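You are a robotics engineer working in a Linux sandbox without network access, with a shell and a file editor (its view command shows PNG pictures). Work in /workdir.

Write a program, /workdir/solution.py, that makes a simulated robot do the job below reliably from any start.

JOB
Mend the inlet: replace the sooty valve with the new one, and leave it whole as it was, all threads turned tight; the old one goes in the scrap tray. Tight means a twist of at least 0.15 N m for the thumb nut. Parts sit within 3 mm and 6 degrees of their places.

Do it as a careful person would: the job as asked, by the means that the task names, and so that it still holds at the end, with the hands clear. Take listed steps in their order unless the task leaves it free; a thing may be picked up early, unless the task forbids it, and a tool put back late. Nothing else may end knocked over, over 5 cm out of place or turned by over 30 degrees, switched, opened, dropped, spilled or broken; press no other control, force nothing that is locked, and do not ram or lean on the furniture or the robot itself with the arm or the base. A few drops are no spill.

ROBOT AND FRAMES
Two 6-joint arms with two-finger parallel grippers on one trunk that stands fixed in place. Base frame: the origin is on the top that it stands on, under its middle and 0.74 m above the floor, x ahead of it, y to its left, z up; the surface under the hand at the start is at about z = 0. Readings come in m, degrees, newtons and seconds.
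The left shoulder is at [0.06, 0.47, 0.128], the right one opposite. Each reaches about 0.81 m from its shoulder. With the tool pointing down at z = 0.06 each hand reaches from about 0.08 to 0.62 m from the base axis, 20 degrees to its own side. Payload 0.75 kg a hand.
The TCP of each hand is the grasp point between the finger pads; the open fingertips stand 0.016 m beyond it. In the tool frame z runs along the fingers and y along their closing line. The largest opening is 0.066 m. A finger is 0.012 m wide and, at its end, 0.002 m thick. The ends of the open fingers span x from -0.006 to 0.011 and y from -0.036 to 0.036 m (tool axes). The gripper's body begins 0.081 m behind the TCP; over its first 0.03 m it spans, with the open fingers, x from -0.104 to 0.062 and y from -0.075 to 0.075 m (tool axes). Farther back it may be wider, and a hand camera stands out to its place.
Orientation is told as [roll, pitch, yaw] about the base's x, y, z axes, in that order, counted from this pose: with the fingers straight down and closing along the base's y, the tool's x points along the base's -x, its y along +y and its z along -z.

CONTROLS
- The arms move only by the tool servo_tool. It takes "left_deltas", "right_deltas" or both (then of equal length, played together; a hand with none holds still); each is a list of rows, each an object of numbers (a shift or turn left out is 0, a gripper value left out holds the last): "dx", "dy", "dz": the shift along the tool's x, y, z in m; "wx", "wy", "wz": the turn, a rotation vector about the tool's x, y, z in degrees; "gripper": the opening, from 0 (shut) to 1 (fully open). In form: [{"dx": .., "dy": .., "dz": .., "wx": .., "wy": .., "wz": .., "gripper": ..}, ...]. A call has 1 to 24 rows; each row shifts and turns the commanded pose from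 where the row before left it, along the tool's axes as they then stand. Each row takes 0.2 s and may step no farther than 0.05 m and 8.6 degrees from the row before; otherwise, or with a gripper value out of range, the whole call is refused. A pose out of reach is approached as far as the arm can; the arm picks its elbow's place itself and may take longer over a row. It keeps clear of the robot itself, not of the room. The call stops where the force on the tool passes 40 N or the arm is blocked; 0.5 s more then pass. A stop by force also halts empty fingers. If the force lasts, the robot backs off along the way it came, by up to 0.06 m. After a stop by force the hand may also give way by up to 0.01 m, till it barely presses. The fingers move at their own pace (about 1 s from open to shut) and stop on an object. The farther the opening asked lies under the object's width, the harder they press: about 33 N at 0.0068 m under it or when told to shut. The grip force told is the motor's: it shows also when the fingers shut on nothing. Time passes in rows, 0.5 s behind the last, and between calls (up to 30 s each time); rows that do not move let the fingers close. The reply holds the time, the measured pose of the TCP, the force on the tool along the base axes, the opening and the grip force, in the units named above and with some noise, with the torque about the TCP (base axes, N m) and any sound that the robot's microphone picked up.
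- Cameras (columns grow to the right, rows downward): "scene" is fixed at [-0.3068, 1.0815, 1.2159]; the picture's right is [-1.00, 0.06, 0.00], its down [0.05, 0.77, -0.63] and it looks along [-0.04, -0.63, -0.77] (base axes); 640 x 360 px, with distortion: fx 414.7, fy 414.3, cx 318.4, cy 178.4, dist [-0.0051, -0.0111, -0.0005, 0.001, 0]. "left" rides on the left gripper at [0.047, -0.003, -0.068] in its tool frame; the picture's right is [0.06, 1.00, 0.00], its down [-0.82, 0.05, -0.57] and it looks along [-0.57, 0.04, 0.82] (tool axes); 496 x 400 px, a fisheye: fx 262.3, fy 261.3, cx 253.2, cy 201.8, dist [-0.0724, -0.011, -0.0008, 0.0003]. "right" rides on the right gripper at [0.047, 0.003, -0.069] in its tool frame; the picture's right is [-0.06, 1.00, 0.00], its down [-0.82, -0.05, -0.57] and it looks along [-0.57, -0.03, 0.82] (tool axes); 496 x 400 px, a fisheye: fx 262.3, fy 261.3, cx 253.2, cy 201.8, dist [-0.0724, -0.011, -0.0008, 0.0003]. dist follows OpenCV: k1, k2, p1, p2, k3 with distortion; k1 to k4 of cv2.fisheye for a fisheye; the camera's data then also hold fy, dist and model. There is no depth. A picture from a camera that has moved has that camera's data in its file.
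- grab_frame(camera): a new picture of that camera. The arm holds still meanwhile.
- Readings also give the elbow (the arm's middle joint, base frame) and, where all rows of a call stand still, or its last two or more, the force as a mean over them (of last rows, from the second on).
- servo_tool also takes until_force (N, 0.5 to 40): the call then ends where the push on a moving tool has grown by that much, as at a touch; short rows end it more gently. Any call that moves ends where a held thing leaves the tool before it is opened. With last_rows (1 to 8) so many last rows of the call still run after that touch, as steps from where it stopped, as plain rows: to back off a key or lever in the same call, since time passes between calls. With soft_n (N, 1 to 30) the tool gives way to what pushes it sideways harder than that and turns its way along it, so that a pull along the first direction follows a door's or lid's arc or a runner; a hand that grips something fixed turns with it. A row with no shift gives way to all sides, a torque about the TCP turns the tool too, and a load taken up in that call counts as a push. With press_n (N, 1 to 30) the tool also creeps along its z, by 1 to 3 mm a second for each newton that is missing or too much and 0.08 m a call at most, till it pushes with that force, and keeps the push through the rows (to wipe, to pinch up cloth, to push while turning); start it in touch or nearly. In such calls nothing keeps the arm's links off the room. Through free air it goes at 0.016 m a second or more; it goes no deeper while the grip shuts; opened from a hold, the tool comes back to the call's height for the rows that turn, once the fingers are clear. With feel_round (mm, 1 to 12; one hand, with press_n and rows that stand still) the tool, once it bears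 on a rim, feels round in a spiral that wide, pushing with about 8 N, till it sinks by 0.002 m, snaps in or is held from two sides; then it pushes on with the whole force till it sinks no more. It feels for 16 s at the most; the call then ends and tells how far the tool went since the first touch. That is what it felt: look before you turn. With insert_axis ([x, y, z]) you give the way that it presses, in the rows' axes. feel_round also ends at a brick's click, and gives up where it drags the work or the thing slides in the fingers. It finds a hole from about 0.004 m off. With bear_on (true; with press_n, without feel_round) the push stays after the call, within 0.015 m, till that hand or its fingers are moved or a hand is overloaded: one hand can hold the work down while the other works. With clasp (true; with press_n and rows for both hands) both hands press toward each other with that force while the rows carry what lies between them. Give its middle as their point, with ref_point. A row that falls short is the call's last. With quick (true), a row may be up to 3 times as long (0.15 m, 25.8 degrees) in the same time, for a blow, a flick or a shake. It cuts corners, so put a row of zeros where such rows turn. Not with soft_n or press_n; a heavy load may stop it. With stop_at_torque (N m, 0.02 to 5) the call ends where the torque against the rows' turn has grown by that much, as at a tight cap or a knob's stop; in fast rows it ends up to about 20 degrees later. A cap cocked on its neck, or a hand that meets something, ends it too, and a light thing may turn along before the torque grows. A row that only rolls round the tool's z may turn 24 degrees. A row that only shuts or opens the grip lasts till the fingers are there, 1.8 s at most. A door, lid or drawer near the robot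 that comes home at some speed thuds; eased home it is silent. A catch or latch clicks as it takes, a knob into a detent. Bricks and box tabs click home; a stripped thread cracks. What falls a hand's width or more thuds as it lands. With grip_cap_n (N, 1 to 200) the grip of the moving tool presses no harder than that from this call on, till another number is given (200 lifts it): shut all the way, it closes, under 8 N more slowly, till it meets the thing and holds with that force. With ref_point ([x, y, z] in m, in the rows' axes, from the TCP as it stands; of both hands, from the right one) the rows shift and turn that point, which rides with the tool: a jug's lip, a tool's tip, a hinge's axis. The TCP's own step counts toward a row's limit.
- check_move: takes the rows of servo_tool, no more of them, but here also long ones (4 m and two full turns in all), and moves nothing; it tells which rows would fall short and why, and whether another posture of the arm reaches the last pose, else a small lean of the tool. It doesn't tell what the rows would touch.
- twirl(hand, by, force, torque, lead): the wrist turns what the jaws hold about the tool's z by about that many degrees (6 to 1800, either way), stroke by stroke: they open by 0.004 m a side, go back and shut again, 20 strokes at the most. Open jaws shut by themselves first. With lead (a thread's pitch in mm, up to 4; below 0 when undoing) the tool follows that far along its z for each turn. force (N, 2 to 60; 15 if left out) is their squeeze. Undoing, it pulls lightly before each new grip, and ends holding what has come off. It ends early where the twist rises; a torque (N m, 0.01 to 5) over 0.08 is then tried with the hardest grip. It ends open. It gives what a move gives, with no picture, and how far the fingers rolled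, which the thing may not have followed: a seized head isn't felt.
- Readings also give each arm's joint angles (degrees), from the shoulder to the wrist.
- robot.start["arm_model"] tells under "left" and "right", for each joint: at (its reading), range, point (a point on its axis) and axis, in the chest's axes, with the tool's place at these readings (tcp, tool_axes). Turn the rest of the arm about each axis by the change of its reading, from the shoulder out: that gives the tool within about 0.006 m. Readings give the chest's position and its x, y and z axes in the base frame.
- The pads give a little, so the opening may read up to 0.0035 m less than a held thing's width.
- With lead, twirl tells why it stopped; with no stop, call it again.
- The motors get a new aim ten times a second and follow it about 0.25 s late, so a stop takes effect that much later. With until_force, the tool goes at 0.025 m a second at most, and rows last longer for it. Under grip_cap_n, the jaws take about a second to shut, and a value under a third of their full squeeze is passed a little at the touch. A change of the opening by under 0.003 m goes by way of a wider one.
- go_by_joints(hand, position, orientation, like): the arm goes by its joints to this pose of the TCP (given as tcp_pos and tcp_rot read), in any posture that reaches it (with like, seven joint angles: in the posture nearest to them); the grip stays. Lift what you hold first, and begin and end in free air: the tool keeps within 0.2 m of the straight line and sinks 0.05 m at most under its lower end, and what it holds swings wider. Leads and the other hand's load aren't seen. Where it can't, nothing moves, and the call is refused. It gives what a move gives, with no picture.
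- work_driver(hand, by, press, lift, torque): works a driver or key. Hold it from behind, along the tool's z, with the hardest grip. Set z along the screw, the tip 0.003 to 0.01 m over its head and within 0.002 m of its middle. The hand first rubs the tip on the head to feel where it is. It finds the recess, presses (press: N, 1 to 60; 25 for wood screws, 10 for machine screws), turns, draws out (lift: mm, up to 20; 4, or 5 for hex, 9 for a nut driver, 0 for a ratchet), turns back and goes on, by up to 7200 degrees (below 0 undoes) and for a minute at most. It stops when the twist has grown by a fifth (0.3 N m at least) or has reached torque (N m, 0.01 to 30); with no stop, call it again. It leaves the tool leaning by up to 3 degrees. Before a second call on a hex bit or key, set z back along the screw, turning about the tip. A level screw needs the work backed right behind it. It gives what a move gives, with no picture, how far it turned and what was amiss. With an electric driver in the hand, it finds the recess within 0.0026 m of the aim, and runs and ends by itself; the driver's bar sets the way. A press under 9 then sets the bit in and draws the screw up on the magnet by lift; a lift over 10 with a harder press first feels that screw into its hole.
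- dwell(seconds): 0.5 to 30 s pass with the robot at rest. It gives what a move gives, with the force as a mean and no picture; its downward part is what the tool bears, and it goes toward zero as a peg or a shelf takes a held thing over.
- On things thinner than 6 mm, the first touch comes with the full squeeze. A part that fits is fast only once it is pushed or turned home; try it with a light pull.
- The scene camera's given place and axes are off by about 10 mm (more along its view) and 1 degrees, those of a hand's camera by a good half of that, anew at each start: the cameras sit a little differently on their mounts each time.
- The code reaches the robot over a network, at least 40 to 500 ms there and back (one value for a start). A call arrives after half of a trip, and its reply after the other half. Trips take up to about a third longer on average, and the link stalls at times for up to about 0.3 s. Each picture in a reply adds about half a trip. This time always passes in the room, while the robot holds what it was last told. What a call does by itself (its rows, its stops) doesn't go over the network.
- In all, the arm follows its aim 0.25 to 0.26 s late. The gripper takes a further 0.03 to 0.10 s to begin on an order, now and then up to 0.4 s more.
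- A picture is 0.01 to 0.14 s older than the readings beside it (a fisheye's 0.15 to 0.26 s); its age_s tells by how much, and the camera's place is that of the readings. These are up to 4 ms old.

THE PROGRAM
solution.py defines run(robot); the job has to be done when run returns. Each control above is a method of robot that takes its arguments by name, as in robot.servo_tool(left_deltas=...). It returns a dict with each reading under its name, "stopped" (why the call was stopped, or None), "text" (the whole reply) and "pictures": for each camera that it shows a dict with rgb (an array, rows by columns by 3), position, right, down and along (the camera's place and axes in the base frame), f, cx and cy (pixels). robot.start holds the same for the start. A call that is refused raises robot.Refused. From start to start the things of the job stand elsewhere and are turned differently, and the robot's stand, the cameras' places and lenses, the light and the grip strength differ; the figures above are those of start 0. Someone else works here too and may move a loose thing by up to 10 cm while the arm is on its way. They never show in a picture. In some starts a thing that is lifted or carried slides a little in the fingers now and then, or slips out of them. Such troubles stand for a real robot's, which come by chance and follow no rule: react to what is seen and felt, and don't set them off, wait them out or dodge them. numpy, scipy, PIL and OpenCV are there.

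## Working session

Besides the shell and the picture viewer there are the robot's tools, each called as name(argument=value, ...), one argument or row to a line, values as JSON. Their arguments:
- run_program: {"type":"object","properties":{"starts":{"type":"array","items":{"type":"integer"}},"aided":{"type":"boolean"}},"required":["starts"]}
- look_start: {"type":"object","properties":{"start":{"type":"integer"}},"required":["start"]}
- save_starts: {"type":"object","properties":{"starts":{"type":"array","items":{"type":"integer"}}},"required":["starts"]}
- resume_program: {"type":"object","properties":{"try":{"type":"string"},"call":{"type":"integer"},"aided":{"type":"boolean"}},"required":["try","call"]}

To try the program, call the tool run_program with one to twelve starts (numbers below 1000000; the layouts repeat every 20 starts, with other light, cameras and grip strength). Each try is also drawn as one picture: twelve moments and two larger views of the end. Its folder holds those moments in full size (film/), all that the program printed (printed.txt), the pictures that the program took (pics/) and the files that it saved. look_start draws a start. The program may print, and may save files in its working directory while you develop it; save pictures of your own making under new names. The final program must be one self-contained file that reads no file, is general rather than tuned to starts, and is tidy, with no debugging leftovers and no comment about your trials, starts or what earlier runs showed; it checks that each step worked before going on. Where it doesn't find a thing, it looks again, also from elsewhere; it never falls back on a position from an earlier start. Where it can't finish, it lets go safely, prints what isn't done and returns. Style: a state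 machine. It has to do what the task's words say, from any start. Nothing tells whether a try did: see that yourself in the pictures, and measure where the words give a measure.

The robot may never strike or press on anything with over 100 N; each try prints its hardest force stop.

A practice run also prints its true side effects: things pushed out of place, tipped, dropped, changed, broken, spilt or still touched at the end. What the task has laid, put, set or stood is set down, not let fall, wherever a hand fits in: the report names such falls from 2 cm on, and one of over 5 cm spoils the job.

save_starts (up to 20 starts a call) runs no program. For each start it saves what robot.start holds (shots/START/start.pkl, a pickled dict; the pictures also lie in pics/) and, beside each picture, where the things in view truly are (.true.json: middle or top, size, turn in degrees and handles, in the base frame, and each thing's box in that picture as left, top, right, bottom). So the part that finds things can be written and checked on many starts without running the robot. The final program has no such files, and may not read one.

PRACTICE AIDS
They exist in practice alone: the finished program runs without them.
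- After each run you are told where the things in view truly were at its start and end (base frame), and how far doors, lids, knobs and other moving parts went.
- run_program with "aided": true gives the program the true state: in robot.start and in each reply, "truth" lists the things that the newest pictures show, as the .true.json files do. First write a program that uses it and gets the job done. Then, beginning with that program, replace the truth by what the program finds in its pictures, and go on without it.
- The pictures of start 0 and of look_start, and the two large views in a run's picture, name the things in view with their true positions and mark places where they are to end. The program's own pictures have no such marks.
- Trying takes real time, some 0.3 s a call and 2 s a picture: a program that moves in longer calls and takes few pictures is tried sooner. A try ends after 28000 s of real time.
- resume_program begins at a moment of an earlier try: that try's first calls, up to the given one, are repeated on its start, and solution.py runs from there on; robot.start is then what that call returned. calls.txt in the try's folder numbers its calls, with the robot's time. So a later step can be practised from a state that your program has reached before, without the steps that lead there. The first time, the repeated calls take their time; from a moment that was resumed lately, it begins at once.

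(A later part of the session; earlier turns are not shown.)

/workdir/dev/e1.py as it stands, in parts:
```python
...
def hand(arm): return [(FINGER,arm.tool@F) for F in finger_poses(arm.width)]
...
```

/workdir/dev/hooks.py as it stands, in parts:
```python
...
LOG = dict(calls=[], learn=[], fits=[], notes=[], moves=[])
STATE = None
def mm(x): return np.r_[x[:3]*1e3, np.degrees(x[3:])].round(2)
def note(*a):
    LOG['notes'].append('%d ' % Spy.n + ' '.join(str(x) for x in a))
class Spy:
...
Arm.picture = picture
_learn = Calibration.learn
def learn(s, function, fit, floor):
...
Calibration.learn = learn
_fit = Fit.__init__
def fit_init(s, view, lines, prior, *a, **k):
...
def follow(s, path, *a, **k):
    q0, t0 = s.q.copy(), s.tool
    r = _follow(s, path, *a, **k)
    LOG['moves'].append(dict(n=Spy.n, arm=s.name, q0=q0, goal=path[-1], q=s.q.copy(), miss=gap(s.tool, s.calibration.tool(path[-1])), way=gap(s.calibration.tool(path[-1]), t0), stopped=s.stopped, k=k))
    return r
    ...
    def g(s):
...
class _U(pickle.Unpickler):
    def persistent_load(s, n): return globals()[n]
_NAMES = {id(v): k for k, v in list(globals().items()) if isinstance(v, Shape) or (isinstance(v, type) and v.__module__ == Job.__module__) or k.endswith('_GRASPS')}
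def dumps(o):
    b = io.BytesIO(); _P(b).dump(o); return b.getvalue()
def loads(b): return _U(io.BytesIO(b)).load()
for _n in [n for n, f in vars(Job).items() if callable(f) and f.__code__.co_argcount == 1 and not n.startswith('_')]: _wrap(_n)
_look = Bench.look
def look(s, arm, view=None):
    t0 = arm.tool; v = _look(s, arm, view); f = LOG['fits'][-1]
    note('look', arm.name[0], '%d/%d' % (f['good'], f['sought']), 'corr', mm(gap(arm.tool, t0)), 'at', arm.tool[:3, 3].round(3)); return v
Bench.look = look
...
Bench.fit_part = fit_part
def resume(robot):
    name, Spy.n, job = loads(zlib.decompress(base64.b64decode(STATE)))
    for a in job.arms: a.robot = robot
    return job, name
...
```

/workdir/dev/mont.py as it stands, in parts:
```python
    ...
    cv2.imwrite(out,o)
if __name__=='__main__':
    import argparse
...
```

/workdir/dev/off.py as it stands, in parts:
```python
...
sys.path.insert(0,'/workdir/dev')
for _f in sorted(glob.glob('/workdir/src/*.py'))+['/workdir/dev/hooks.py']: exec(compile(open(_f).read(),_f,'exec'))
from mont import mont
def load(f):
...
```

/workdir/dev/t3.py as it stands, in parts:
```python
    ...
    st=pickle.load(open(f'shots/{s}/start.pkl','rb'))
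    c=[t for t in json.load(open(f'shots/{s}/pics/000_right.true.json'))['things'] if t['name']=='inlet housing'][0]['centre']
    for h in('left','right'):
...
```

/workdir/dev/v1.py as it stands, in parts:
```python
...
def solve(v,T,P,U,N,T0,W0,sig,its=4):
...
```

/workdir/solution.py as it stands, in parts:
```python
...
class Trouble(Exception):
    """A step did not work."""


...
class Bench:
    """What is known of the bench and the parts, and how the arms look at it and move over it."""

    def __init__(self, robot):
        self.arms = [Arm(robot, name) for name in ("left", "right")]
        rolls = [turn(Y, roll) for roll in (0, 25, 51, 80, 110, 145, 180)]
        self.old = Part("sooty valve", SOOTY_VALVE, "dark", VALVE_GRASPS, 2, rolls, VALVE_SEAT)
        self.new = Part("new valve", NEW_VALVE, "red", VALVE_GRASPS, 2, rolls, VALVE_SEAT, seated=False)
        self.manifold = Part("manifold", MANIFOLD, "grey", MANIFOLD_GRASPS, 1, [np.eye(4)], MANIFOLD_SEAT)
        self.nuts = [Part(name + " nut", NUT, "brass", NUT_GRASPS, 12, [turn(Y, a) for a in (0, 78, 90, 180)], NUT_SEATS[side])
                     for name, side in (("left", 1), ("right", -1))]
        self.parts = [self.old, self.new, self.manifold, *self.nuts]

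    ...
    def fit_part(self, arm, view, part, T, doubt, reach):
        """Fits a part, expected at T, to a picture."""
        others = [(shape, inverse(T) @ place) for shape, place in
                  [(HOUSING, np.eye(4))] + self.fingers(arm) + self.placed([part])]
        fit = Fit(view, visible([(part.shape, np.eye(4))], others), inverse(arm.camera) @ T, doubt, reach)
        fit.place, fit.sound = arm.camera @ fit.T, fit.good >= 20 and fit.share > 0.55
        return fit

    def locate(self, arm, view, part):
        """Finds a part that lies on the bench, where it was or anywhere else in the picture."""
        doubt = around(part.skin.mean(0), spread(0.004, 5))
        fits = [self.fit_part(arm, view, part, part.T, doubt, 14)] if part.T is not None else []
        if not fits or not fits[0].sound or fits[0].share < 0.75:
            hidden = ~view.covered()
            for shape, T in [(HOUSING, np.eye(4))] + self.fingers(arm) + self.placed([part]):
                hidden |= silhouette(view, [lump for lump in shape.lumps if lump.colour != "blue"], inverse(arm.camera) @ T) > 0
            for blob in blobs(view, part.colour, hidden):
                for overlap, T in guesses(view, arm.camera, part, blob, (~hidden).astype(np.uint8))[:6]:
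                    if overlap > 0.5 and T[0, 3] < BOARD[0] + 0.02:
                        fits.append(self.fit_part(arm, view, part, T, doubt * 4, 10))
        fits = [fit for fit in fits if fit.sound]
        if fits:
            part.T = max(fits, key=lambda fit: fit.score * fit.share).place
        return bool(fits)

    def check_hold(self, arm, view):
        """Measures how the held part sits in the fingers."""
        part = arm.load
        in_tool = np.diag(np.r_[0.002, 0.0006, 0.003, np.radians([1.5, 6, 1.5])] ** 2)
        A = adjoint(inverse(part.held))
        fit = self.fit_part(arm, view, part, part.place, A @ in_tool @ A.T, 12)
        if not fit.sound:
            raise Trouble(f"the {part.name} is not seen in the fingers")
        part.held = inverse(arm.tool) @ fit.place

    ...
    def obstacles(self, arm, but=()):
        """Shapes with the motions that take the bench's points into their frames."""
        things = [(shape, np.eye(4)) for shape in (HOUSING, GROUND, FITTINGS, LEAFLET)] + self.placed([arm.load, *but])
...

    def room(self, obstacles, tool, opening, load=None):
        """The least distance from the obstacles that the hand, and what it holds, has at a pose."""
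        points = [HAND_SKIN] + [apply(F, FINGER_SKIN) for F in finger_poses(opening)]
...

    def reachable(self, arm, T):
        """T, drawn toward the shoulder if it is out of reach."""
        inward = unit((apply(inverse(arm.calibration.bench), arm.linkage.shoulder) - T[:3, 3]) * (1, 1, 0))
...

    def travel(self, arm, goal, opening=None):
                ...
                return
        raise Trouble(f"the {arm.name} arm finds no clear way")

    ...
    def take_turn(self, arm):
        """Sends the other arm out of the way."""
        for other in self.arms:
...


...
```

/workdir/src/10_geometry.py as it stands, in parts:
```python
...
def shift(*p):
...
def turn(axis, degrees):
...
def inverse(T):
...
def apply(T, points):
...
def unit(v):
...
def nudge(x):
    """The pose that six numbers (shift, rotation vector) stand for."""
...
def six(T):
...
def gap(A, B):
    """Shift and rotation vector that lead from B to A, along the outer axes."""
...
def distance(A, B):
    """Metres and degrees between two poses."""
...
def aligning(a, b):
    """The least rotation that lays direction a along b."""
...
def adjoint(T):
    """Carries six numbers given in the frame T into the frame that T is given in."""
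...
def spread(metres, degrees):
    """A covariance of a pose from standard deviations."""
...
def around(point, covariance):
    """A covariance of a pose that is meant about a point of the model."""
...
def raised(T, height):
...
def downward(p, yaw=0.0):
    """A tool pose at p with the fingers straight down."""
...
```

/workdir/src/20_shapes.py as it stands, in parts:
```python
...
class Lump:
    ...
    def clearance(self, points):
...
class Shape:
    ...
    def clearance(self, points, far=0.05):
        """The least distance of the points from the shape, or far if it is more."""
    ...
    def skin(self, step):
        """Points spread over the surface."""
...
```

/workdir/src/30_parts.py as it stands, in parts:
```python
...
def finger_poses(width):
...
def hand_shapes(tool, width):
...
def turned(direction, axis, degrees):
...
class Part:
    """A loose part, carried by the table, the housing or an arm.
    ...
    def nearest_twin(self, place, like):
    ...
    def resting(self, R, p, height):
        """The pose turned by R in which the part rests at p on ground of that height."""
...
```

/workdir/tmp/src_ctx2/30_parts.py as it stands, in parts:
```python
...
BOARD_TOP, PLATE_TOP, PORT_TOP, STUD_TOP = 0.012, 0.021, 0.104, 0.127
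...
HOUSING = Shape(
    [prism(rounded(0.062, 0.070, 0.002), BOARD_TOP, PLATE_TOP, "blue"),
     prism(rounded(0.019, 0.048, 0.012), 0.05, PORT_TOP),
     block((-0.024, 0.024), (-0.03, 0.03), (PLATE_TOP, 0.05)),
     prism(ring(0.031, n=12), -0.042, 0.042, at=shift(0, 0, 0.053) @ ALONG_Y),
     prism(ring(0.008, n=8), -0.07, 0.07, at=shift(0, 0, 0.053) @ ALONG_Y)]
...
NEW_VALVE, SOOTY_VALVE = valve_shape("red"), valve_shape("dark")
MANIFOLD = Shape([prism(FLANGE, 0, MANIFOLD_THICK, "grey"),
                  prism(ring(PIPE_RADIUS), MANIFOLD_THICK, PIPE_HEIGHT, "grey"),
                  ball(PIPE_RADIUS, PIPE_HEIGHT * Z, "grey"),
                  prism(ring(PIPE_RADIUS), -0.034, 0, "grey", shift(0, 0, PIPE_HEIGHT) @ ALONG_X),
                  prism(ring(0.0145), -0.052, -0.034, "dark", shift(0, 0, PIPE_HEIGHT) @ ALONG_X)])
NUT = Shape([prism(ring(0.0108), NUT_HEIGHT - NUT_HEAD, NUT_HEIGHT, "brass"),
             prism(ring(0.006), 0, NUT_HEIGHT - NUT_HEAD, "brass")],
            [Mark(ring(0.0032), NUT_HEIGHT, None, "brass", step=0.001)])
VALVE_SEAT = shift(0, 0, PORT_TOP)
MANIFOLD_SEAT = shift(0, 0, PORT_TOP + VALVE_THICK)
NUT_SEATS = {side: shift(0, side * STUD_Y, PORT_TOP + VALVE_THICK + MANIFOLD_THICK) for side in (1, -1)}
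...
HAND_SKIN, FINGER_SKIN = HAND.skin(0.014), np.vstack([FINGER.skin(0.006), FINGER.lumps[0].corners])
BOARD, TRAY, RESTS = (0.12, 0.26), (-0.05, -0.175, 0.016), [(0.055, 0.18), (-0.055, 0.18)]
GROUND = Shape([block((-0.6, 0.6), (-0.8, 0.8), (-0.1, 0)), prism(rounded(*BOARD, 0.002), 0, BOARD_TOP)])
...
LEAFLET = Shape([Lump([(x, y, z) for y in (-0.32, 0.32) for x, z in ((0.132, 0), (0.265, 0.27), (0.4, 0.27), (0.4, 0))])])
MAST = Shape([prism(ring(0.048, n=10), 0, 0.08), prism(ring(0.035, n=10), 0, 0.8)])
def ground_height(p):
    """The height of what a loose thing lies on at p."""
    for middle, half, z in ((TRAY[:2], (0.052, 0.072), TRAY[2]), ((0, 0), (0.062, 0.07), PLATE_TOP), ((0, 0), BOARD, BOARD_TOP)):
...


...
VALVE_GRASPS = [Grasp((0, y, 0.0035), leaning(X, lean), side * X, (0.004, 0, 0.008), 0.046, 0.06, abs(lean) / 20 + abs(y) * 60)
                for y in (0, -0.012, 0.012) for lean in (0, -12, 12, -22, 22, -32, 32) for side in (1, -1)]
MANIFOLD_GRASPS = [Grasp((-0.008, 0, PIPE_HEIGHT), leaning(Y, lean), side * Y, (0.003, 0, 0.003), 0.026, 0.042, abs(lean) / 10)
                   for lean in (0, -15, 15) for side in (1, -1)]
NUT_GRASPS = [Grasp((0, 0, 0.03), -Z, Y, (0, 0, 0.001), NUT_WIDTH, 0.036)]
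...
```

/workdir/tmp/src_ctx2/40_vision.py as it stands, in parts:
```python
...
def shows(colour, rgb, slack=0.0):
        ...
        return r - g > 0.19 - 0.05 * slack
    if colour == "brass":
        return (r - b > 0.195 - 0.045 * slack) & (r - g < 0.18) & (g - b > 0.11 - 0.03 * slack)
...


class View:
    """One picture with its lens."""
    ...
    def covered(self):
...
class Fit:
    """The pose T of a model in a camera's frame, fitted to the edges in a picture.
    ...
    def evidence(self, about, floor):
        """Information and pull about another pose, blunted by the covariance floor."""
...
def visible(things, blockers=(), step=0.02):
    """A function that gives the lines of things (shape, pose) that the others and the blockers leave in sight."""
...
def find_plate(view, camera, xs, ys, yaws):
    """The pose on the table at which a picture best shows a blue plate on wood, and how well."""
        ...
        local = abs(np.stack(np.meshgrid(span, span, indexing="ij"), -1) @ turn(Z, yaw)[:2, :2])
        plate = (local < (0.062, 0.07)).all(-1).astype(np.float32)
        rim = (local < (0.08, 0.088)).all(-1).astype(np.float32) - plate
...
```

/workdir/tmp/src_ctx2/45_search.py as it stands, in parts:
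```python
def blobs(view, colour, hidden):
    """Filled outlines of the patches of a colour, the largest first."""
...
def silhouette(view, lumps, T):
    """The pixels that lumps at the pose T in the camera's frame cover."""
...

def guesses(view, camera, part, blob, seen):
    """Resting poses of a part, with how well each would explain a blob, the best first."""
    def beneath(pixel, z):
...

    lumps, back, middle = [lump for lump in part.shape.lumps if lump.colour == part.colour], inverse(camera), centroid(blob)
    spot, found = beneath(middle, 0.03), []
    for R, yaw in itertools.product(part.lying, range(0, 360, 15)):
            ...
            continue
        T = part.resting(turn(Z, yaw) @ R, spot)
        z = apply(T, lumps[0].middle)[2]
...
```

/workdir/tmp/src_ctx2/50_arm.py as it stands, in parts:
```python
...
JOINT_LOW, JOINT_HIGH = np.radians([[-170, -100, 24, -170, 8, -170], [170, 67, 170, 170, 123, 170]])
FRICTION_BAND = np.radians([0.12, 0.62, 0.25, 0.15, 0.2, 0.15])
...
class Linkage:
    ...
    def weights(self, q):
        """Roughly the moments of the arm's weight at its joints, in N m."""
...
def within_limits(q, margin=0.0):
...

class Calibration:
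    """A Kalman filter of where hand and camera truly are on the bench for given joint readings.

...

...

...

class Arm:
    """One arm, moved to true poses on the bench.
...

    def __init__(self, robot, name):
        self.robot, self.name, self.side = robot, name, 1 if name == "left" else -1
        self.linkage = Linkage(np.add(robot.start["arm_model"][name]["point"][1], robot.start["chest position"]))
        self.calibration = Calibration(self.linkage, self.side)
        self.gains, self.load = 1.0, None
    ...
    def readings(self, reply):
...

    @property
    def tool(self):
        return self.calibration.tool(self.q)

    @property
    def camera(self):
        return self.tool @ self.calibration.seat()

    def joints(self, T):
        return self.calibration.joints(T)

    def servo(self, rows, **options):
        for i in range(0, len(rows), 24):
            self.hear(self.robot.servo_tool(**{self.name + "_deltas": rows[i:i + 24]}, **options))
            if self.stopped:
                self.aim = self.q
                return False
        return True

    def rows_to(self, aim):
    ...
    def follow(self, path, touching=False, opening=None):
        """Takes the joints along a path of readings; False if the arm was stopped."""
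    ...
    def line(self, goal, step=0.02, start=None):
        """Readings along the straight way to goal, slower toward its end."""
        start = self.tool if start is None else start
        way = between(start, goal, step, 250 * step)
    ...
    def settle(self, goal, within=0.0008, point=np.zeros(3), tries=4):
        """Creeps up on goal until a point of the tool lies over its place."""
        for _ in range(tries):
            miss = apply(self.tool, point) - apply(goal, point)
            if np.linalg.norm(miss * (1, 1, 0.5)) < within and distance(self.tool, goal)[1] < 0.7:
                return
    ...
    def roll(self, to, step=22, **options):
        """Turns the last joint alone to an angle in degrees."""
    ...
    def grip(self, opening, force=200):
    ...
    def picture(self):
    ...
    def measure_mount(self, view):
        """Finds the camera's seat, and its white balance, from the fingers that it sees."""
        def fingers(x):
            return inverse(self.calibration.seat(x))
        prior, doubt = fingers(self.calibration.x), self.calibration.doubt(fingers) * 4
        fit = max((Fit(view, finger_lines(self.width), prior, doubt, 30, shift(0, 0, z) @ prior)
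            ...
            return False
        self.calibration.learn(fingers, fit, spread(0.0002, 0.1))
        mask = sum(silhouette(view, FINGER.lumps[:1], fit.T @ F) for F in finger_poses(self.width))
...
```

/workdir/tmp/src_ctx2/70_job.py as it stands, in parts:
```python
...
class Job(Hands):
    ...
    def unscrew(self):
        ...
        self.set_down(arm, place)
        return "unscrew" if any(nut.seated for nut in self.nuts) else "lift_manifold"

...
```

```bash
cd /workdir && python3 - <<'E'
s=open('src/50_arm.py').read()
a=s.index('class Calibration:'); b=s.index('class Arm:')
new='''class Belief:
    """A Kalman filter over all that the pictures tell of the arms and the housing."""

    def __init__(self):
        self.x, self.cov = np.zeros(0), np.zeros((0, 0))

    def add(self, deviations):
        """New states, which start at zero; gives their slice."""
        self.x, self.cov = np.r_[self.x, np.zeros(len(deviations))], block_diag(self.cov, np.diag(deviations) ** 2)
        return slice(len(self.x) - len(deviations), len(self.x))

    def loosen(self, states, deviations):
        self.cov[states, states] += np.diag(deviations) ** 2

    def slope(self, function):
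        back = inverse(function(self.x))
        return np.array([six(back @ function(self.x + 1e-5 * e)) for e in np.eye(len(self.x))]).T / 1e-5

    def doubt(self, function):
        """The covariance of the pose that function(state) predicts."""
        H = self.slope(function)
        return H @ self.cov @ H.T

    def learn(self, function, fit, floor):
        """Takes in a fit of the pose that function(state) predicts."""
        before = self.x
        for _ in range(3):
            H = self.slope(function)
            info, pull = fit.evidence(function(self.x), floor)
            cov = np.linalg.solve(np.eye(len(H.T)) + self.cov @ H.T @ info @ H, self.cov)
            self.x = before + cov @ H.T @ (pull + info @ H @ (self.x - before))
        self.cov = (cov + cov.T) / 2


class Housing:
    """The housing stands loose on the board, so that it may slide and turn."""

    def __init__(self, belief):
        self.belief, self.slide = belief, belief.add(np.zeros(3))

    def at(self, x):
        return nudge(np.insert(x[self.slide], 2, np.zeros(3)))

    @property
    def pose(self):
        return self.at(self.belief.x)

    def unsettle(self, metres):
        self.belief.loosen(self.slide, [metres, metres, 9 * metres])


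class Calibration:
    """Where hand and camera truly are on the bench for given joint readings.

    Its states: the bench's pose, the joints' offsets, their give under the arm's weight, the camera's seat.
    """

    def __init__(self, belief, linkage, side):
        self.belief, self.linkage, self.bench = belief, linkage, np.eye(4)
        axes = np.array([[0.0595 * side, 0.998, 0], [-0.817, 0.049 * side, -0.5745], [-0.5742, 0.034 * side, 0.818]])
        self.mount = pose(Rotation.from_matrix(axes.T).as_matrix(), (0.047, -0.003 * side, -0.069))
        self.stand = belief.add(np.r_[0.02, 0.02, 0.003, np.radians([0.2, 0.2, 4])])
        self.offsets = belief.add(np.radians([0.7, 0.7, 0.7, 1, 1, 1]))
        self.give = belief.add(np.radians([0, 0.15, 0.3, 1.5, 1.5, 0]))
        self.askew = belief.add(np.r_[0.003, 0.003, 0.006, np.radians([0.4, 0.4, 0.4])])

    def bent(self, q, x):
        return x[self.offsets] + x[self.give] * self.linkage.weights(q)

    def base(self, x):
        """The robot's base frame on the bench."""
        return inverse(self.bench @ nudge(x[self.stand]))

    def tool(self, q, x):
        return self.base(x) @ self.linkage.tool(q + self.bent(q, x))

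    def seat(self, x):
        """The camera's pose in the tool frame."""
        return self.mount @ nudge(x[self.askew])

    def joints(self, T, x):
        """The readings at which the tool truly has the pose T."""
        q = true = self.linkage.joints(inverse(self.base(x)) @ T)
        for _ in range(2):
            q = true - self.bent(q, x)
        return q

    def loosen(self, travel):
        """What the model leaves out grows with the way that the joints have gone."""
        self.belief.loosen(self.offsets, np.sqrt(np.minimum(abs(travel), 1.0)) * np.radians(0.3))


'''
s=s[:a]+new+s[b:]
s=s.replace('''    def __init__(self, robot, name):
        self.robot, self.name, self.side = robot, name, 1 if name == "left" else -1''','''    def __init__(self, robot, name, belief):
        self.robot, self.name, self.side, self.belief = robot, name, 1 if name == "left" else -1, belief''')
s=s.replace('Calibration(self.linkage, self.side)','Calibration(belief, self.linkage, self.side)')
s=s.replace('''    @property
    def tool(self):
        return self.calibration.tool(self.q)

    @property
    def camera(self):
        return self.tool @ self.calibration.seat()

    def joints(self, T):
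        return self.calibration.joints(T)
''','''    @property
    def pose(self):
        return self.tool(self.q)

    @property
    def camera(self):
        return self.pose @ self.calibration.seat(self.belief.x)

    @property
    def base(self):
        return self.calibration.base(self.belief.x)

    def tool(self, q):
        return self.calibration.tool(q, self.belief.x)

    def joints(self, T):
        return self.calibration.joints(T, self.belief.x)
''')
s=s.replace('start = self.tool if start is None','start = self.pose if start is None')
s=s.replace('apply(self.tool, point)','apply(self.pose, point)').replace('distance(self.tool, goal)','distance(self.pose, goal)')
s=s.replace('fingers(self.calibration.x), self.calibration.doubt(fingers)','fingers(self.belief.x), self.belief.doubt(fingers)').replace('self.calibration.learn(','self.belief.learn(')
open('src/50_arm.py','w').write(s)

s=open('src/40_vision.py').read()
s=s.replace('''    if colour == "brass":''','''    if colour == "yellow":
        return (r - b > 0.24 - 0.04 * slack) & (r - g < 0.16) & (g - b > 0.165 - 0.03 * slack)
    if colour == "brass":''')
s=s.replace('plate = (local < (0.062, 0.07))','plate = (local < PLATE)')
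open('src/40_vision.py','w').write(s)

s=open('src/45_search.py').read()
s=s.replace('def guesses(view, camera, part, blob, seen):\n    """Resting poses of a part, with how well each would explain a blob, the best first."""','def guesses(view, camera, part, blob, seen, ground):\n    """Poses of a part at rest on ground(point), with how well each would explain a blob, the best first."""')
s=s.replace('''    spot, found = beneath(middle, 0.03), []''','''    height, found = ground(beneath(middle, 0.03)), []
    spot = beneath(middle, height + 0.018)''')
s=s.replace('part.resting(turn(Z, yaw) @ R, spot)','part.resting(turn(Z, yaw) @ R, spot, height)')
open('src/45_search.py','w').write(s)
E
cat > src/60_bench.py <<'E'
# ------------------------------------------------------------------ seeing and moving on the bench

class Trouble(Exception):
    """A step did not work."""


class Bench:
    """What is known of the bench and the parts, and how the arms look at it and move over it."""

    def __init__(self, robot):
        self.belief = Belief()
        self.housing = Housing(self.belief)
        self.arms = [Arm(robot, name, self.belief) for name in ("left", "right")]
        valve_lies = [turned(-Z, Y, roll) for roll in (0, 25, 51, 80, 110, 145, 180)] + [(0, 0.59, -0.81)]
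        manifold_lies = [-Z, -X, (0.38, 0, 0.92), (0.75, 0, 0.66)] + [
            (x, side * y, z) for side in (1, -1) for x, y, z in ((-0.68, 0.73, 0), (0.12, 0.5, 0.86))]
        self.old = Part("sooty valve", SOOTY_VALVE, "dark", VALVE_GRASPS, 2, valve_lies)
        self.new = Part("new valve", NEW_VALVE, "red", VALVE_GRASPS, 2, valve_lies)
        self.manifold = Part("manifold", MANIFOLD, "grey", MANIFOLD_GRASPS, 1, manifold_lies)
        self.nuts = [Part("thumb nut", NUT, "brass", NUT_GRASPS, 12, [-Z, Z, (0.98, 0, -0.2)]) for _ in NUT_SEATS]
        self.tray = Part("scrap tray", SCRAP_TRAY, "yellow", [], 2, [-Z])
        self.parts = [self.old, self.manifold, *self.nuts, self.tray, self.new]
        for part, seat in zip(self.parts, [VALVE_SEAT, MANIFOLD_SEAT, *NUT_SEATS]):
            part.put(self.housing, seat)

    def seated(self, part):
        return part.carrier is self.housing

    def placed(self, but=()):
        return [(part.shape, part.place) for part in self.parts if part not in but and not part.lost]

    def in_tray(self, p):
        return not self.tray.lost and bool((abs(apply(inverse(self.tray.place), p)[:2]) < TRAY).all())

    def ground(self, p):
        """The height of what a loose thing lies on at p."""
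        if self.in_tray(p):
            return self.tray.place[2, 3] + TRAY_FLOOR
        if (abs(apply(inverse(self.housing.pose), p)[:2]) < PLATE).all():
            return PLATE_TOP
        return BOARD_TOP if (abs(p[:2]) < BOARD).all() else 0.0

    # ---- seeing

    def blockers(self, arm, but):
        """What may hide something from the arm's camera."""
        other = self.arms[arm is self.arms[0]]
        return hand_shapes(arm.pose, arm.width)[1:] + hand_shapes(other.pose, other.width) + self.placed(but)

    def look(self, arm):
        """Takes a picture and corrects the belief by what it shows of the housing."""
        view, calibration, back = arm.picture(), arm.calibration, inverse(self.housing.pose)

        def housing(x):
            return inverse(calibration.tool(arm.q, x) @ calibration.seat(x)) @ self.housing.at(x)

        seated = [part for part in self.parts if self.seated(part)]
        lines = visible([(HOUSING, np.eye(4))] + [(part.shape, part.offset) for part in seated],
                        [(shape, back @ T) for shape, T in self.blockers(arm, seated)])
        floor = around(0.1 * Z, spread(0.00025, 0.12))
        prior, doubt = housing(self.belief.x), self.belief.doubt(housing) + 9 * floor
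        best = None
        for slid in (0, 0.004, 0.012):
            wider = doubt + np.diag([slid, slid, 0, 0, 0, 9 * slid]) ** 2
            metres = np.sqrt(np.diag(around(-0.1 * Z, wider))[:3].max())
            fit = Fit(view, lines, prior, wider, np.clip(800 * metres / np.linalg.norm(apply(prior, 0.12 * Z)), 6, 30))
            if not best or (fit.share > 0.6 and fit.good > 1.15 * best[0].good):
                best = fit, slid
            if fit.sought < 60 or fit.share > 0.75:
                break
        fit, slid = best
        view.anchored = fit.good >= 30 and fit.share > 0.45
        if view.anchored:
            self.housing.unsettle(slid)
            self.belief.learn(housing, fit, floor)
        return view

    def fit_part(self, arm, view, part, T, doubt, reach):
        """Fits a part, expected at T, to a picture."""
        others = [(shape, inverse(T) @ place) for shape, place in [(HOUSING, self.housing.pose)] + self.blockers(arm, [part])]
        fit = Fit(view, visible([(part.shape, np.eye(4))], others), inverse(arm.camera) @ T, doubt, reach)
        fit.place, fit.sound = arm.camera @ fit.T, fit.good >= 20 and fit.share > 0.55
        return fit

    def locate(self, arm, view, part):
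        """Finds a part that lies on the bench, where it was or anywhere else in the picture."""
        doubt = around(part.skin.mean(0), spread(0.004, 5))
        fits = [] if part.lost else [self.fit_part(arm, view, part, part.place, doubt, 14)]
        if not fits or not fits[0].sound or fits[0].share < 0.75:
            hidden = ~view.covered()
            for shape, T in [(HOUSING, self.housing.pose)] + self.blockers(arm, [part]):
                lumps = [lump for lump in shape.lumps if lump.colour != "blue" and (lump.colour != "yellow" or part in self.nuts)]
                hidden |= silhouette(view, lumps, inverse(arm.camera) @ T) > 0
            for blob in blobs(view, part.colour, hidden):
                for overlap, T in guesses(view, arm.camera, part, blob, (~hidden).astype(np.uint8), self.ground)[:6]:
                    if overlap > 0.5 and LEAFLET.clearance(T[None, :3, 3]) > 0:
                        fits.append(self.fit_part(arm, view, part, T, doubt * 4, 10))
        fits = [fit for fit in fits if fit.sound]
        if fits:
            part.put(Table, part.nearest_twin(max(fits, key=lambda fit: fit.score * fit.share).place, part.place))
        return bool(fits)

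    def measure_hold(self, arm, view):
        """Measures how the held part sits in the fingers."""
        part, fits = arm.load, []
        in_tool = np.diag(np.r_[0.002, 0.0006, 0.003, np.radians([1.5, 6, 1.5])] ** 2)
        A = adjoint(inverse(part.offset))
        for slid in (0, -12, 12, -25, 25):
            fits.append(self.fit_part(arm, view, part, arm.pose @ turn(Y, slid) @ part.offset, A @ in_tool @ A.T, 12))
            if fits[0].share > 0.75:
                break
        fit = max(fits, key=lambda fit: fit.score)
        if fit.sound:
            part.put(arm, fit.place)
        return fit.sound

    # ---- moving

    def obstacles(self, arm, but=(), hands=True):
        """Shapes with the motions that take the bench's points into their frames."""
        other = self.arms[arm is self.arms[0]]
        things = [(shape, np.eye(4)) for shape in (GROUND, POSTS, LEAFLET)] + [(HOUSING, self.housing.pose), (MAST, arm.base)]
        things += self.placed([arm.load, *but]) + (hand_shapes(other.pose, other.width) if hands else [])
        return [(shape, inverse(T)) for shape, T in things]

    def room(self, obstacles, tool, opening, load=None):
        """The least distance from the obstacles that the hand, and what it holds, has at a pose."""
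        points = [HAND_SKIN] + [apply(F, FINGER_SKIN) for F in finger_poses(opening)]
        points = apply(tool, np.vstack(points + ([apply(load.offset, load.skin)] if load else [])))
        return min(shape.clearance(apply(back, points), 0.02) for shape, back in obstacles)

    def reachable(self, arm, T):
        """T, drawn toward the shoulder if it is out of reach."""
        inward = unit((apply(arm.base, arm.linkage.shoulder) - T[:3, 3]) * (1, 1, 0))
        for back in np.arange(0, 0.15, 0.004):
            q = arm.joints(shift(back * inward) @ T)
            if q[2] > JOINT_LOW[2] + np.radians(3) and q[4] < JOINT_HIGH[4] - np.radians(0.5):
                return shift(back * inward) @ T
        return T

    def route(self, arm, goal, opening):
        """The readings along the lowest clear way to goal, or None."""
        obstacles, width = self.obstacles(arm), max(arm.width, opening or 0)
        ends = [arm.pose, goal]
        at_ends = [self.room(obstacles, T, width, arm.load) for T in ends]

        def clear(q):
            T = arm.tool(q)
            need = min([0.012] + [room - 0.001 + 0.2 * np.linalg.norm((T - end)[:2, 3]) for end, room in zip(ends, at_ends)])
            return self.room(obstacles, T, width, arm.load) > need

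        for height in (0, 0.09, 0.13, 0.17, 0.2, 0.23, 0.27):
            a, b = (self.reachable(arm, raised(T, height - T[2, 3])) if T[2, 3] < height - 0.003 else T for T in ends)
            up, down = arm.line(a) if a is not ends[0] else [], arm.line(goal, start=b) if b is not goal else []
            first, last = arm.joints(a), arm.joints(b)
            n = int(max(distance(a, b)[0] / 0.025, np.degrees(abs(last - first).max()) / 5)) + 2
            path = up + [first + (last - first) * (1 - np.cos(np.pi * k / n)) / 2 for k in range(1, n + 1)] + down
            if all(within_limits(q, -2) for q in path) and all(map(clear, path)):
                return path
        return None

    def move(self, arm, path, **options):
        if not arm.follow(path, **options):
            raise Trouble(f"the {arm.name} arm was stopped: {arm.stopped}")

    def travel(self, arm, goal, opening=None):
        """Goes to goal by a clear way; if need be, by way of its resting place."""
        path = self.route(arm, goal, opening)
        if not path and distance(arm.pose, self.home(arm))[0] > 0.03 and distance(goal, self.home(arm))[0] > 0.03:
            self.travel(arm, self.home(arm))
            path = self.route(arm, goal, opening)
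        if not path:
            raise Trouble(f"the {arm.name} arm finds no clear way")
        self.move(arm, path, opening=opening)

    def home(self, arm):
        return arm.base @ downward((0.22, 0.42 * arm.side, 0.28))

    def take_turn(self, arm):
        """Sends the other arm out of the way."""
        for other in self.arms:
            if other is not arm and distance(other.pose, self.home(other))[0] > 0.05:
                self.travel(other, self.home(other))
E
cat > src/65_plans.py <<'E'
# ------------------------------------------------------------------ choosing hands, grasps and places

class Planner(Bench):
    """Weighs the ways of taking a part from where it is to where it is wanted."""

    def ease(self, arm, T, lift=0.0):
        """The cost of working at the tool pose T, and up to lift above it; infinite if the arm cannot."""
        q = arm.joints(T)
        if not (within_limits(q, 1) and (not lift or within_limits(arm.joints(raised(T, lift))))):
            return np.inf
        q = np.degrees(q)
        return (max(0, 60 - q[2]) / 12 + max(0, abs(q[5]) - 110) / 30 + abs(q[5]) / 400
                + max(0, 35 - q[4]) / 10 + max(0, abs(q[3]) - 70) / 40)

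    def crowding(self, obstacles, T, opening):
        """The cost of the lack of room round a hand that comes to T along its fingers."""
        room = min(self.room(obstacles, T @ shift(0, 0, -back), opening) for back in (0, 0.02))
        return max(0, 0.006 - room) * 400 if room > 0.001 else np.inf

    def options(self, part, grasps, places, lift):
        """For each arm and grasp that can work at one of the places (cost, pose): the least cost and that pose."""
        found = {}
        for arm in self.arms:
            obstacles = self.obstacles(arm, [part], hands=False)
            for grasp in grasps:
                best = (np.inf, None)
                for cost, T in sorted(((cost + self.ease(arm, T @ grasp.T, lift), T) for cost, T in places
                                       if (T @ grasp.T)[2, 2] < -0.35), key=lambda option: option[0]):
                    if cost < best[0]:
                        best = min(best, (cost + self.crowding(obstacles, T @ grasp.T, grasp.opening), T), key=lambda option: option[0])
                if best[0] < np.inf:
                    found[arm, grasp] = best
        return found

    def plan(self, part, places, lift):
        """The best way to take a part to one of the places: the holds (arm, grasp, pose of the part) and that place.

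        A part that lies so that no fitting grasp can take it is passed from one hand to the other in the air.
        """
        fitting = [grasp for grasp in part.grasps if grasp.fitting]
        targets = self.options(part, fitting, [(cost, T @ twin) for cost, T in places for twin in part.twins[::1 + len(part.twins) // 4]], lift)
        sources = self.options(part, fitting if self.seated(part) else part.grasps, [(0, part.place)],
                               0.03 if self.seated(part) and part not in self.nuts else 0.012)
        direct = [(key[1].cost + sources[key][0] + targets[key][0], key) for key in sources if key in targets]
        if direct:
            key = min(direct, key=lambda option: option[0])[1]
            return [(*key, part.place)], targets[key][1]
        pairs = sorted(((sources[a][0] + a[1].cost + targets[b][0] + b[1].cost, a, b) for a in sources for b in targets
                        if a[0] is not b[0]), key=lambda option: option[0])
        ways = []
        for cost, (giver, first), (taker, second) in pairs:
            giving = [(shape, inverse(T)) for shape, T in hand_shapes(first.T, first.opening)]
            cost += self.crowding(giving, second.T, second.opening)
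            if cost < np.inf:
                more, T = self.meeting(part, giver, first, taker, second)
                ways.append((cost + more, [(giver, first, part.place), (taker, second, T)], targets[taker, second][1]))
                if len(ways) >= 6 and min(way[0] for way in ways) < np.inf or len(ways) >= 20:
                    break
        ways = [way for way in ways if way[0] < np.inf]
        if not ways:
            raise Trouble(f"no hand can take the {part.name} as it lies")
        return min(ways, key=lambda way: way[0])[1:]

    def meeting(self, part, giver, first, taker, second):
        """The best pose in the air for passing a part from one grasp to another, and its cost."""
        level = aligning(first.T[:3, 2] - second.T[:3, 2], taker.side * Y) @ shift(-second.contact)
        turns = [turn(Z, yaw) @ turn(X, pitch) @ turn(Y, roll) @ level
                 for yaw in (-30, 0, 30) for pitch in (-20, 0, 20) for roll in range(0, 360, 30)]
        turns = [R for R in turns if max((R @ grasp.T)[2, 2] for grasp in (first, second)) < 0.1]
        poses = []
        for R, p in itertools.product(turns, itertools.product((-0.1, -0.02), (-0.12, 0, 0.12, 0.2), (0.13, 0.18, 0.24))):
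            T = shift(p) @ R
            cost = 15 * p[2] + (self.ground(np.array(p)) > BOARD_TOP) + self.ease(giver, T @ first.T)
            if cost < np.inf:
                poses.append((cost + self.ease(taker, T @ second.T) + self.ease(taker, T @ second.T @ shift(0, 0, -0.04)) / 4, T))
        obstacles = self.obstacles(giver, [part], hands=False)
        for cost, T in sorted(poses, key=lambda option: option[0]):
            if cost < np.inf and all(self.room(obstacles, T @ grasp.T @ shift(0, 0, -back), grasp.opening) > 0.015
                                     for grasp in (first, second) for back in (0, 0.04)):
                return cost, T
        return np.inf, None

    def parking(self, part):
        """Free places on the mat, with their costs."""
        places = []
        for x, y in [*itertools.product((-0.165, -0.22), np.arange(-0.28, 0.29, 0.04)), *itertools.product((-0.08, 0), (-0.33, 0.33))]:
            T = part.resting(np.eye(4), (x, y), 0)
            others = [(other, other.shape.clearance(apply(inverse(other.place) @ T, part.skin), 0.15))
                      for other in self.parts if other is not part and not other.lost and other.carrier is Table]
            from_mast = np.linalg.norm((T - self.arms[0].base)[:2, 3])
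            if from_mast > 0.15 and all(room > (0.012 if other is self.tray else 0.045) for other, room in others):
                near = sum(max(0, 0.15 - room) for other, room in others if other is self.new)
                over_tray = np.mean([self.in_tray(p) for p in np.linspace(part.place[:3, 3], T[:3, 3], 10)])
                places.append((4 * np.hypot(x, y) + 15 * near + 3 * over_tray + 15 * max(0, 0.2 - from_mast), T))
        return places
E
cat > src/70_hands.py <<'E'
# ------------------------------------------------------------------ handling the parts

class Hands(Planner):
    """Picking parts up, passing them on, setting them down and putting them over the studs."""

    def reach_for(self, arm, part, places, lift):
        pass

    def approach(self, part, places, lift):
        """Plans the way of a part, looks at it closely and brings the open fingers round it."""
        for _ in range(4):
            holds, place = self.plan(part, places, lift)
            arm, grasp, expected = holds[0]
            self.take_turn(arm)
            self.travel(arm, self.reachable(arm, part.place @ grasp.T @ shift(0, 0, -0.04)), grasp.opening)
            view = self.look(arm)
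            if not (view.anchored if self.seated(part) else self.locate(arm, view, part)):
                part.lost = not self.seated(part)
                raise Trouble(f"the {part.name} is not where it was")
            goal = part.place @ grasp.T
            if (np.less(distance(goal, expected @ grasp.T), (0.012, 15)).all() and self.ease(arm, goal) < np.inf
                    and self.crowding(self.obstacles(arm, [part]), goal, grasp.opening) < np.inf):
                self.enter(arm, goal)
                return holds, place
        raise Trouble(f"the {part.name} keeps out of reach")

    def enter(self, arm, goal):
        self.move(arm, arm.line(self.reachable(arm, goal @ shift(0, 0, -0.022))))
        self.move(arm, arm.line(goal, 0.008))
        arm.settle(goal, 0.001)

    def close(self, arm, part, grasp):
        arm.grip(0, 15)
        if not -0.004 < arm.width - grasp.width < 0.003:
            arm.grip(grasp.opening)
            raise Trouble(f"the fingers did not close on the {part.name} as they should")
        arm.grip(0, 35)
        self.hold(arm, part, grasp)

    def hold(self, arm, part, grasp):
        """Notes that the fingers have centred and squared a part between them."""
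        held = inverse(arm.pose) @ part.place
        square = aligning(held[:3, :3] @ grasp.T[:3, 1], Y) @ pose(held[:3, :3])
        part.put(arm, arm.pose @ shift(apply(held, grasp.contact) * (1, 0, 1)) @ square @ shift(-grasp.contact))
        part.grasp, arm.load = grasp, part

    def check_hold(self, arm):
        """Looks at the held part, to see that it is still there and how it sits."""
        part = arm.load
        seen = self.measure_hold(arm, self.look(arm))
        if abs(arm.width - part.grasp.width + 0.001) > 0.005 or (part.grasp.fitting and not seen):
            raise Trouble(f"the {part.name} has slipped")

    def lift(self, arm, height):
        self.move(arm, arm.line(raised(arm.pose, min(height, 0.03)), 0.006))
        if height > 0.03:
            self.move(arm, arm.line(self.reachable(arm, raised(arm.pose, height - 0.03))))
        self.check_hold(arm)

    def fetch(self, part, places, lift, clear):
        """Takes a part up by clear and into a fitting grasp; gives the arm and the place chosen."""
        holds, place = self.approach(part, places, lift)
        arm, grasp, _ = holds[0]
        self.close(arm, part, grasp)
        self.lift(arm, clear)
        for taker, grasp, T in holds[1:]:
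            self.pass_on(arm, taker, grasp, T)
            arm = taker
        return arm, place

    def pass_on(self, giver, taker, grasp, T):
        """Hands the held part over at the pose T."""
        part = giver.load
        self.travel(giver, T @ inverse(part.offset))
        self.travel(taker, part.place @ grasp.T @ shift(0, 0, -0.045), grasp.opening)
        for back in (0.025, 0):
            fit = self.fit_part(taker, self.look(taker), part, part.place, around(grasp.contact, spread(0.005, 6)), 24)
            if not fit.sound:
                raise Trouble(f"the {part.name} is not seen in the other hand")
            part.put(giver, fit.place)
            self.move(taker, taker.line(part.place @ grasp.T @ shift(0, 0, -back), 0.008))
        taker.settle(part.place @ grasp.T, 0.001)
        opening = part.grasp.opening
        self.close(taker, part, grasp)
        self.withdraw(giver, opening)
        self.take_turn(taker)
        self.check_hold(taker)

    def tool_for(self, part, T):
        return T @ inverse(part.offset)

    def hover(self, arm, place, height):
        """Brings the held part over its place and measures it there."""
        self.travel(arm, self.tool_for(arm.load, raised(place, height)))
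        self.check_hold(arm)

    def withdraw(self, arm, opening):
        arm.grip(opening)
        arm.load = None
        arm.aim = arm.q + np.clip(arm.aim - arm.q, -FRICTION_BAND, FRICTION_BAND)
        self.move(arm, arm.line(self.reachable(arm, arm.pose @ shift(0, 0, -0.04)), 0.008))

    def release(self, arm, carrier, place):
        part = arm.load
        part.put(carrier, place)
        self.withdraw(arm, min(part.grasp.width + 0.01, part.grasp.opening))

    def set_down(self, arm, place):
        part = arm.load
        self.hover(arm, place, 0.02)
        goal = self.tool_for(part, place)
        self.move(arm, arm.line(raised(goal, 0.005), 0.008))
        arm.settle(raised(goal, 0.005), 0.0015)
        self.move(arm, arm.line(raised(goal, -0.003), 0.003), touching=True)
        note('set down', part.name, mm(gap(part.place, place)))
        self.release(arm, Table, raised(part.place, (place - part.place)[2, 3]))
        if not self.locate(arm, self.look(arm), part):
            part.lost = True
            raise Trouble(f"the {part.name} is not seen where it was set down")
        note('lies', part.name, mm(gap(part.place, place)))

    def put_over_studs(self, arm, seat, sink):
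        """Slides the held part down the studs, to within sink of its seat on the housing."""
        part, tips = arm.load, STUD_TOP - seat[2, 3]

        def goal(height):
            return self.tool_for(part, self.housing.pose @ raised(seat, height))

        def height():
            return part.place[2, 3] - seat[2, 3]

        self.hover(arm, self.housing.pose @ seat, tips + 0.012)
        mouth = part.offset[:3, 3]
        for attempt in range(6):
            self.move(arm, arm.line(goal(tips + 0.003), 0.004))
            arm.settle(goal(tips + 0.003), 0.0007, mouth)
            self.check_hold(arm)
            arm.settle(goal(tips + 0.002), 0.0005, mouth, 6)
            note('over', mm(gap(part.place, self.housing.pose @ raised(seat, tips))))
            self.move(arm, arm.line(goal(tips - 0.0055), 0.002), touching=True)
            note('pressed', mm(gap(part.place, self.housing.pose @ raised(seat, tips))))
            self.housing.unsettle(0.0005)
            self.check_hold(arm)
            note('seen', mm(gap(part.place, self.housing.pose @ raised(seat, tips))))
            if height() < tips - 0.002:
                break
        else:
            raise Trouble(f"the {part.name} does not go over the studs")
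        if sink < tips - 0.006:
            self.move(arm, arm.line(goal(-0.003), 0.004), touching=True)
            note('home', mm(gap(part.place, self.housing.pose @ seat)))
E
cat > src/80_job.py <<'E'
# ------------------------------------------------------------------ the job

SWING, PITCH = 150, 0.001


class Job(Hands):
    def survey(self):
        robot = self.arms[0].robot
        views = [View(robot.start["pictures"][arm.name]) for arm in self.arms]
        for arm, view in zip(self.arms, views):
            arm.measure_mount(view)
        score, bench = max((find_plate(View(robot.start['pictures'][arm.name], arm.gains), arm.camera, (0.15, 0.42), (-0.15, 0.1), (0,)) for arm, view in zip(self.arms, views)),
                           key=lambda found: found[0])
        for arm in self.arms:
            arm.calibration.bench = bench
        for arm in sorted(self.arms, key=lambda arm: -abs(arm.pose[1, 3])):
            self.travel(arm, self.home(arm))
        for arm in self.arms[::-1]:
            self.take_turn(arm)
            for p, yaw in (((0, 0.06 * arm.side, 0.2), -70 * arm.side), ((0.02, 0.06 * arm.side, 0.24), 0))[::-1]:
                self.travel(arm, self.reachable(arm, downward(p, yaw)))
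                view = self.look(arm)
                if not view.anchored:
                    raise Trouble("the housing is not seen")
            self.travel(arm, downward((-0.03, 0.17 * arm.side, 0.23)))
            view = self.look(arm)
            for part in (self.tray, self.new):
                if part.lost:
                    note('found', part.name, self.locate(arm, view, part), mm(six(part.place)))
        return "choose"

    def choose(self):
        if self.seated(self.old):
            if any(map(self.seated, self.nuts)):
                return "unscrew"
            return "lift_manifold" if self.seated(self.manifold) else "scrap_old"
        if not self.seated(self.new):
            return "fit_valve"
        if not self.seated(self.manifold):
            return "fit_manifold"
        if not all(map(self.seated, self.nuts)):
            return "fit_nut"
        return "end"

    def unscrew(self):
        nut = next(filter(self.seated, self.nuts))
        [(arm, grasp, _)], place = self.approach(nut, self.parking(nut), 0.02)
        for stroke in range(16):
            arm.roll(SWING)
            if stroke % 3 == 2:
                self.gauge(arm, nut)
            self.grip_nut(arm, nut, grasp)
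            arm.roll(-SWING)
            nut.offset = raised(nut.offset, PITCH * SWING / 180)
            self.housing.unsettle(0.0003)
            if stroke >= 7 and self.comes_off(arm):
                break
            arm.grip(0.03)
        else:
            raise Trouble("a thumb nut does not come off")
        nut.put(self.housing, self.on_stud(arm, nut, grasp, rise=0.005))
        self.hold(arm, nut, grasp)
        self.lift(arm, 0.015)
        self.set_down(arm, place)
        return "choose"

    def on_stud(self, arm, nut, grasp, rise=0.0):
        """The nut's pose on its stud, turned like the hand."""
        like = arm.pose @ inverse(grasp.T)
        return shift(nut.place[:3, 3] + rise * Z) @ aligning(like[:3, 2], Z) @ pose(like[:3, :3])

    def grip_nut(self, arm, nut, grasp):
        arm.settle(self.on_stud(arm, nut, grasp) @ grasp.T, 0.0012)
        arm.grip(0, 30)
        note('grip', arm.width, mm(gap(arm.pose, self.on_stud(arm, nut, grasp) @ grasp.T))[:3], arm.twist)

    def comes_off(self, arm):
        """Pulls lightly at the gripped nut; goes back if it holds."""
        before = arm.pose
        self.move(arm, arm.line(raised(before, 0.004), 0.003), touching=True)
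        self.housing.unsettle(0.001)
        note('pull', mm(gap(arm.pose, before))[:3], arm.width, arm.twist)
        if (arm.pose - before)[2, 3] > 0.002:
            return True
        arm.servo(arm.rows_to(arm.joints(before)))
        return False

    def gauge(self, arm, nut):
        """Measures how high a nut stands on its stud."""
        doubt = np.diag(np.r_[0.0004, 0.0004, 0.003, np.radians([0.5, 0.5, 0.5])] ** 2)
        fit = self.fit_part(arm, self.look(arm), nut, nut.place, doubt, 8)
        if fit.sound:
            nut.offset = raised(nut.offset, (fit.place - nut.place)[2, 3])
        note('gauge', nut.offset[2, 3].round(4))

    def lift_manifold(self):
        self.set_down(*self.fetch(self.manifold, self.parking(self.manifold), 0.02, 0.03))
        return "choose"

    def scrap_old(self):
        places = [(0, self.tray.place @ self.old.resting(np.eye(4), (0, 0), TRAY_FLOOR))]
        self.set_down(*self.fetch(self.old, places, 0.02, 0.04))
        return "choose"

    def fit(self, part, seat):
        arm, place = self.fetch(part, [(0, self.housing.pose @ seat)], 0.035, 0.03)
        seat = part.nearest_twin(seat, inverse(self.housing.pose) @ place)
        self.put_over_studs(arm, seat, 0)
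        self.release(arm, self.housing, self.housing.pose @ seat)
        self.look(arm)

    def fit_valve(self):
        self.fit(self.new, VALVE_SEAT)
        return "choose"

    def fit_manifold(self):
        self.fit(self.manifold, MANIFOLD_SEAT)
        return "choose"

    def fit_nut(self):
        return "end"


def run(robot):
    job, state = Job(robot), "survey"
    while state != "end":
        state = getattr(job, state)()
E
rm src/70_job.py
python3 - <<'E'
s=open('dev/hooks.py').read()
a=s.index('_learn = Calibration.learn'); b=s.index('_fit = Fit.__init__')
s=s[:a]+'''_learn = Belief.learn
def learn(s, function, fit, floor):
    pred = function(s.x)
    _learn(s, function, fit, floor)
    LOG['learn'].append(dict(n=Spy.n, what=function.__name__, id=getattr(fit.view, 'id', None), q=getattr(fit.view, 'q', None), T=fit.T, info=fit.info, pull=fit.pull, pred=pred, post=function(s.x), x=s.x.copy(), good=fit.good, sought=fit.sought))
Belief.learn = learn
'''+s[b:]
s=s.replace("q0, t0 = s.q.copy(), s.tool","q0, t0 = s.q.copy(), s.pose").replace("gap(s.tool, s.calibration.tool(path[-1])), way=gap(s.calibration.tool(path[-1]), t0)","gap(s.pose, s.tool(path[-1])), way=gap(s.tool(path[-1]), t0)")
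s=s.replace('''def look(s, arm, view=None):
    t0 = arm.tool; v = _look(s, arm, view); f = LOG['fits'][-1]
    note('look', arm.name[0], '%d/%d' % (f['good'], f['sought']), 'corr', mm(gap(arm.tool, t0)), 'at', arm.tool[:3, 3].round(3)); return v''','''def look(s, arm):
    t0, h0, n = arm.pose, s.housing.pose, len(LOG['fits']); v = _look(s, arm)
    note('look', arm.name[0], ' '.join('%d/%d' % (f['good'], f['sought']) for f in LOG['fits'][n:]), 'corr', mm(gap(arm.pose, t0)), 'slid', mm(gap(s.housing.pose, h0))[[0, 1, 5]], 'at', (1000 * arm.pose[:3, 3]).round().astype(int)); return v''')
s=s.replace("def mm(x): return np.r_[x[:3]*1e3, np.degrees(x[3:])].round(2)","def mm(x): return np.r_[x[:3]*1e3, np.degrees(x[3:])].round(1) + 0")
s=s.replace("' '.join(str(x) for x in a))","' '.join(' '.join(str(x) for x in a).split()).replace('[ ', '[').replace(' ]', ']'))")
s=s.replace("if callable(f) and f.__code__.co_argcount == 1 and not n.startswith('_')]","if callable(f) and f.__code__.co_argcount == 1 and not n.startswith('_') and n != 'choose']")
s=s.replace('''def resume(robot):''','''_plan = Planner.plan
def plan(s, part, *a):
    t = time.process_time(); holds, place = _plan(s, part, *a)
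    note('plan', part.name, *['%s g%d %s' % (arm.name, part.grasps.index(g), (1000 * T[:3, 3]).round()) for arm, g, T in holds], 'to', (1000 * place[:3, 3]).round(), 'cpu %.1f' % (time.process_time() - t)); return holds, place
Planner.plan = plan
def resume(robot):''')
s=s.replace('''or k.endswith('_GRASPS')}''','''or k.endswith('_GRASPS')}
for _k in [k for k in _NAMES.values() if k.endswith('_GRASPS')]:
    for _i, _g in enumerate(globals()[_k]): _NAMES[id(_g)] = '%s[%d]' % (_k, _i)''').replace("return globals()[n]","return eval(n)")
open('dev/hooks.py','w').write(s)
E
python3 build.py && cat > dev/t11.py <<'E'
from off import *
import pickle,json
class R:
    Refused=Exception
def fake(n):
    r=R(); r.start=pickle.load(open('shots/%d/start.pkl'%n,'rb')); job=Job(r)
    th={t['name']:t for t in json.load(open('shots/%d/pics/000_scene.true.json'%n))['things'] if 'centre' in t}
    h=np.array(th['inlet housing']['centre'])*[1,1,0]
    for a in job.arms: a.calibration.bench=shift(h)
    job.tray.put(Table,shift(-.05,-.175,.012))
    return job,th,h
if __name__=='__main__':
  for n in map(int,sys.argv[1:]):
    job,th,h=fake(n); v=th.get('new valve')
    for p in job.parts[:4]: p.lost=True; p.carrier=Table
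    for sgn in (1,-1):
        c=np.array(v['centre'])-h
        R_=turn(Z,v['yaw']-90)@turn(Y,sgn*v['tilt'])
        job.new.put(Table,job.new.resting(R_,c,v['foot_top_z'][0]+(0.002 if v['tilt']<20 else 0)))
        LOG['notes'].clear()
        try: holds,place=job.plan(job.new,[(0,VALVE_SEAT)],.035)
        except Trouble as e: print(n,e); continue
        print(n,h[:2],c[:2].round(3),v['tilt'],v['yaw'],LOG['notes'][-1][17:],[np.degrees(a.joints(T@g.T)).round().astype(int).tolist() for a,g,T in holds])
E
cd /workdir && python3 dev/t11.py 0 1 2 3
```

```text
1558 lines
0 [ 0.26 -0.08] [-0.012  0.158] 5 -173.0 left g66 [-12. 158. 37.] to [0. 0. 104.] cpu 1.0 [[-74, 18, 105, 27, 52, -97]]
0 [ 0.26 -0.08] [-0.012  0.158] 5 -173.0 right g63 [-12. 158. 37.] to [0. 0. 104.] cpu 1.0 [[75, 44, 58, -10, 69, -109]]
1 no hand can take the new valve as it lies
1 no hand can take the new valve as it lies
2 [ 0.21 -0.03] [-0.128  0.202] 80 110.0 left g12 [-126. 201. 19.] right g65 [-101. 202. 127.] to [0. 0. 104.] cpu 12.8 [[-101, -10, 144, 31, 38, -52], [78, 34, 70, 39, 40, 2]]
2 [ 0.21 -0.03] [-0.128  0.202] 80 110.0 right g38 [-130. 203. 19.] left g61 [-21. 118. 128.] to [0. 0. 104.] cpu 9.5 [[79, 40, 75, 43, 41, -55], [-51, -2, 126, -63, 47, -58]]
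3 [0.31 0.02] [-0.095  0.218] 51 43.0 left g42 [-97. 220. 14.] right g62 [-17. 121. 128.] to [0. 0. 104.] cpu 7.8 [[-93, -3, 150, 69, 45, -20], [78, 37, 67, -46, 42, -36]]
3 [0.31 0.02] [-0.095  0.218] 51 43.0 left g52 [-93. 216. 14.] right g62 [-102. 2. 128.] to [0. 0. 104.] cpu 8.3 [[-67, 29, 99, 7, 95, 75], [59, 15, 104, 62, 43, 8]]
```

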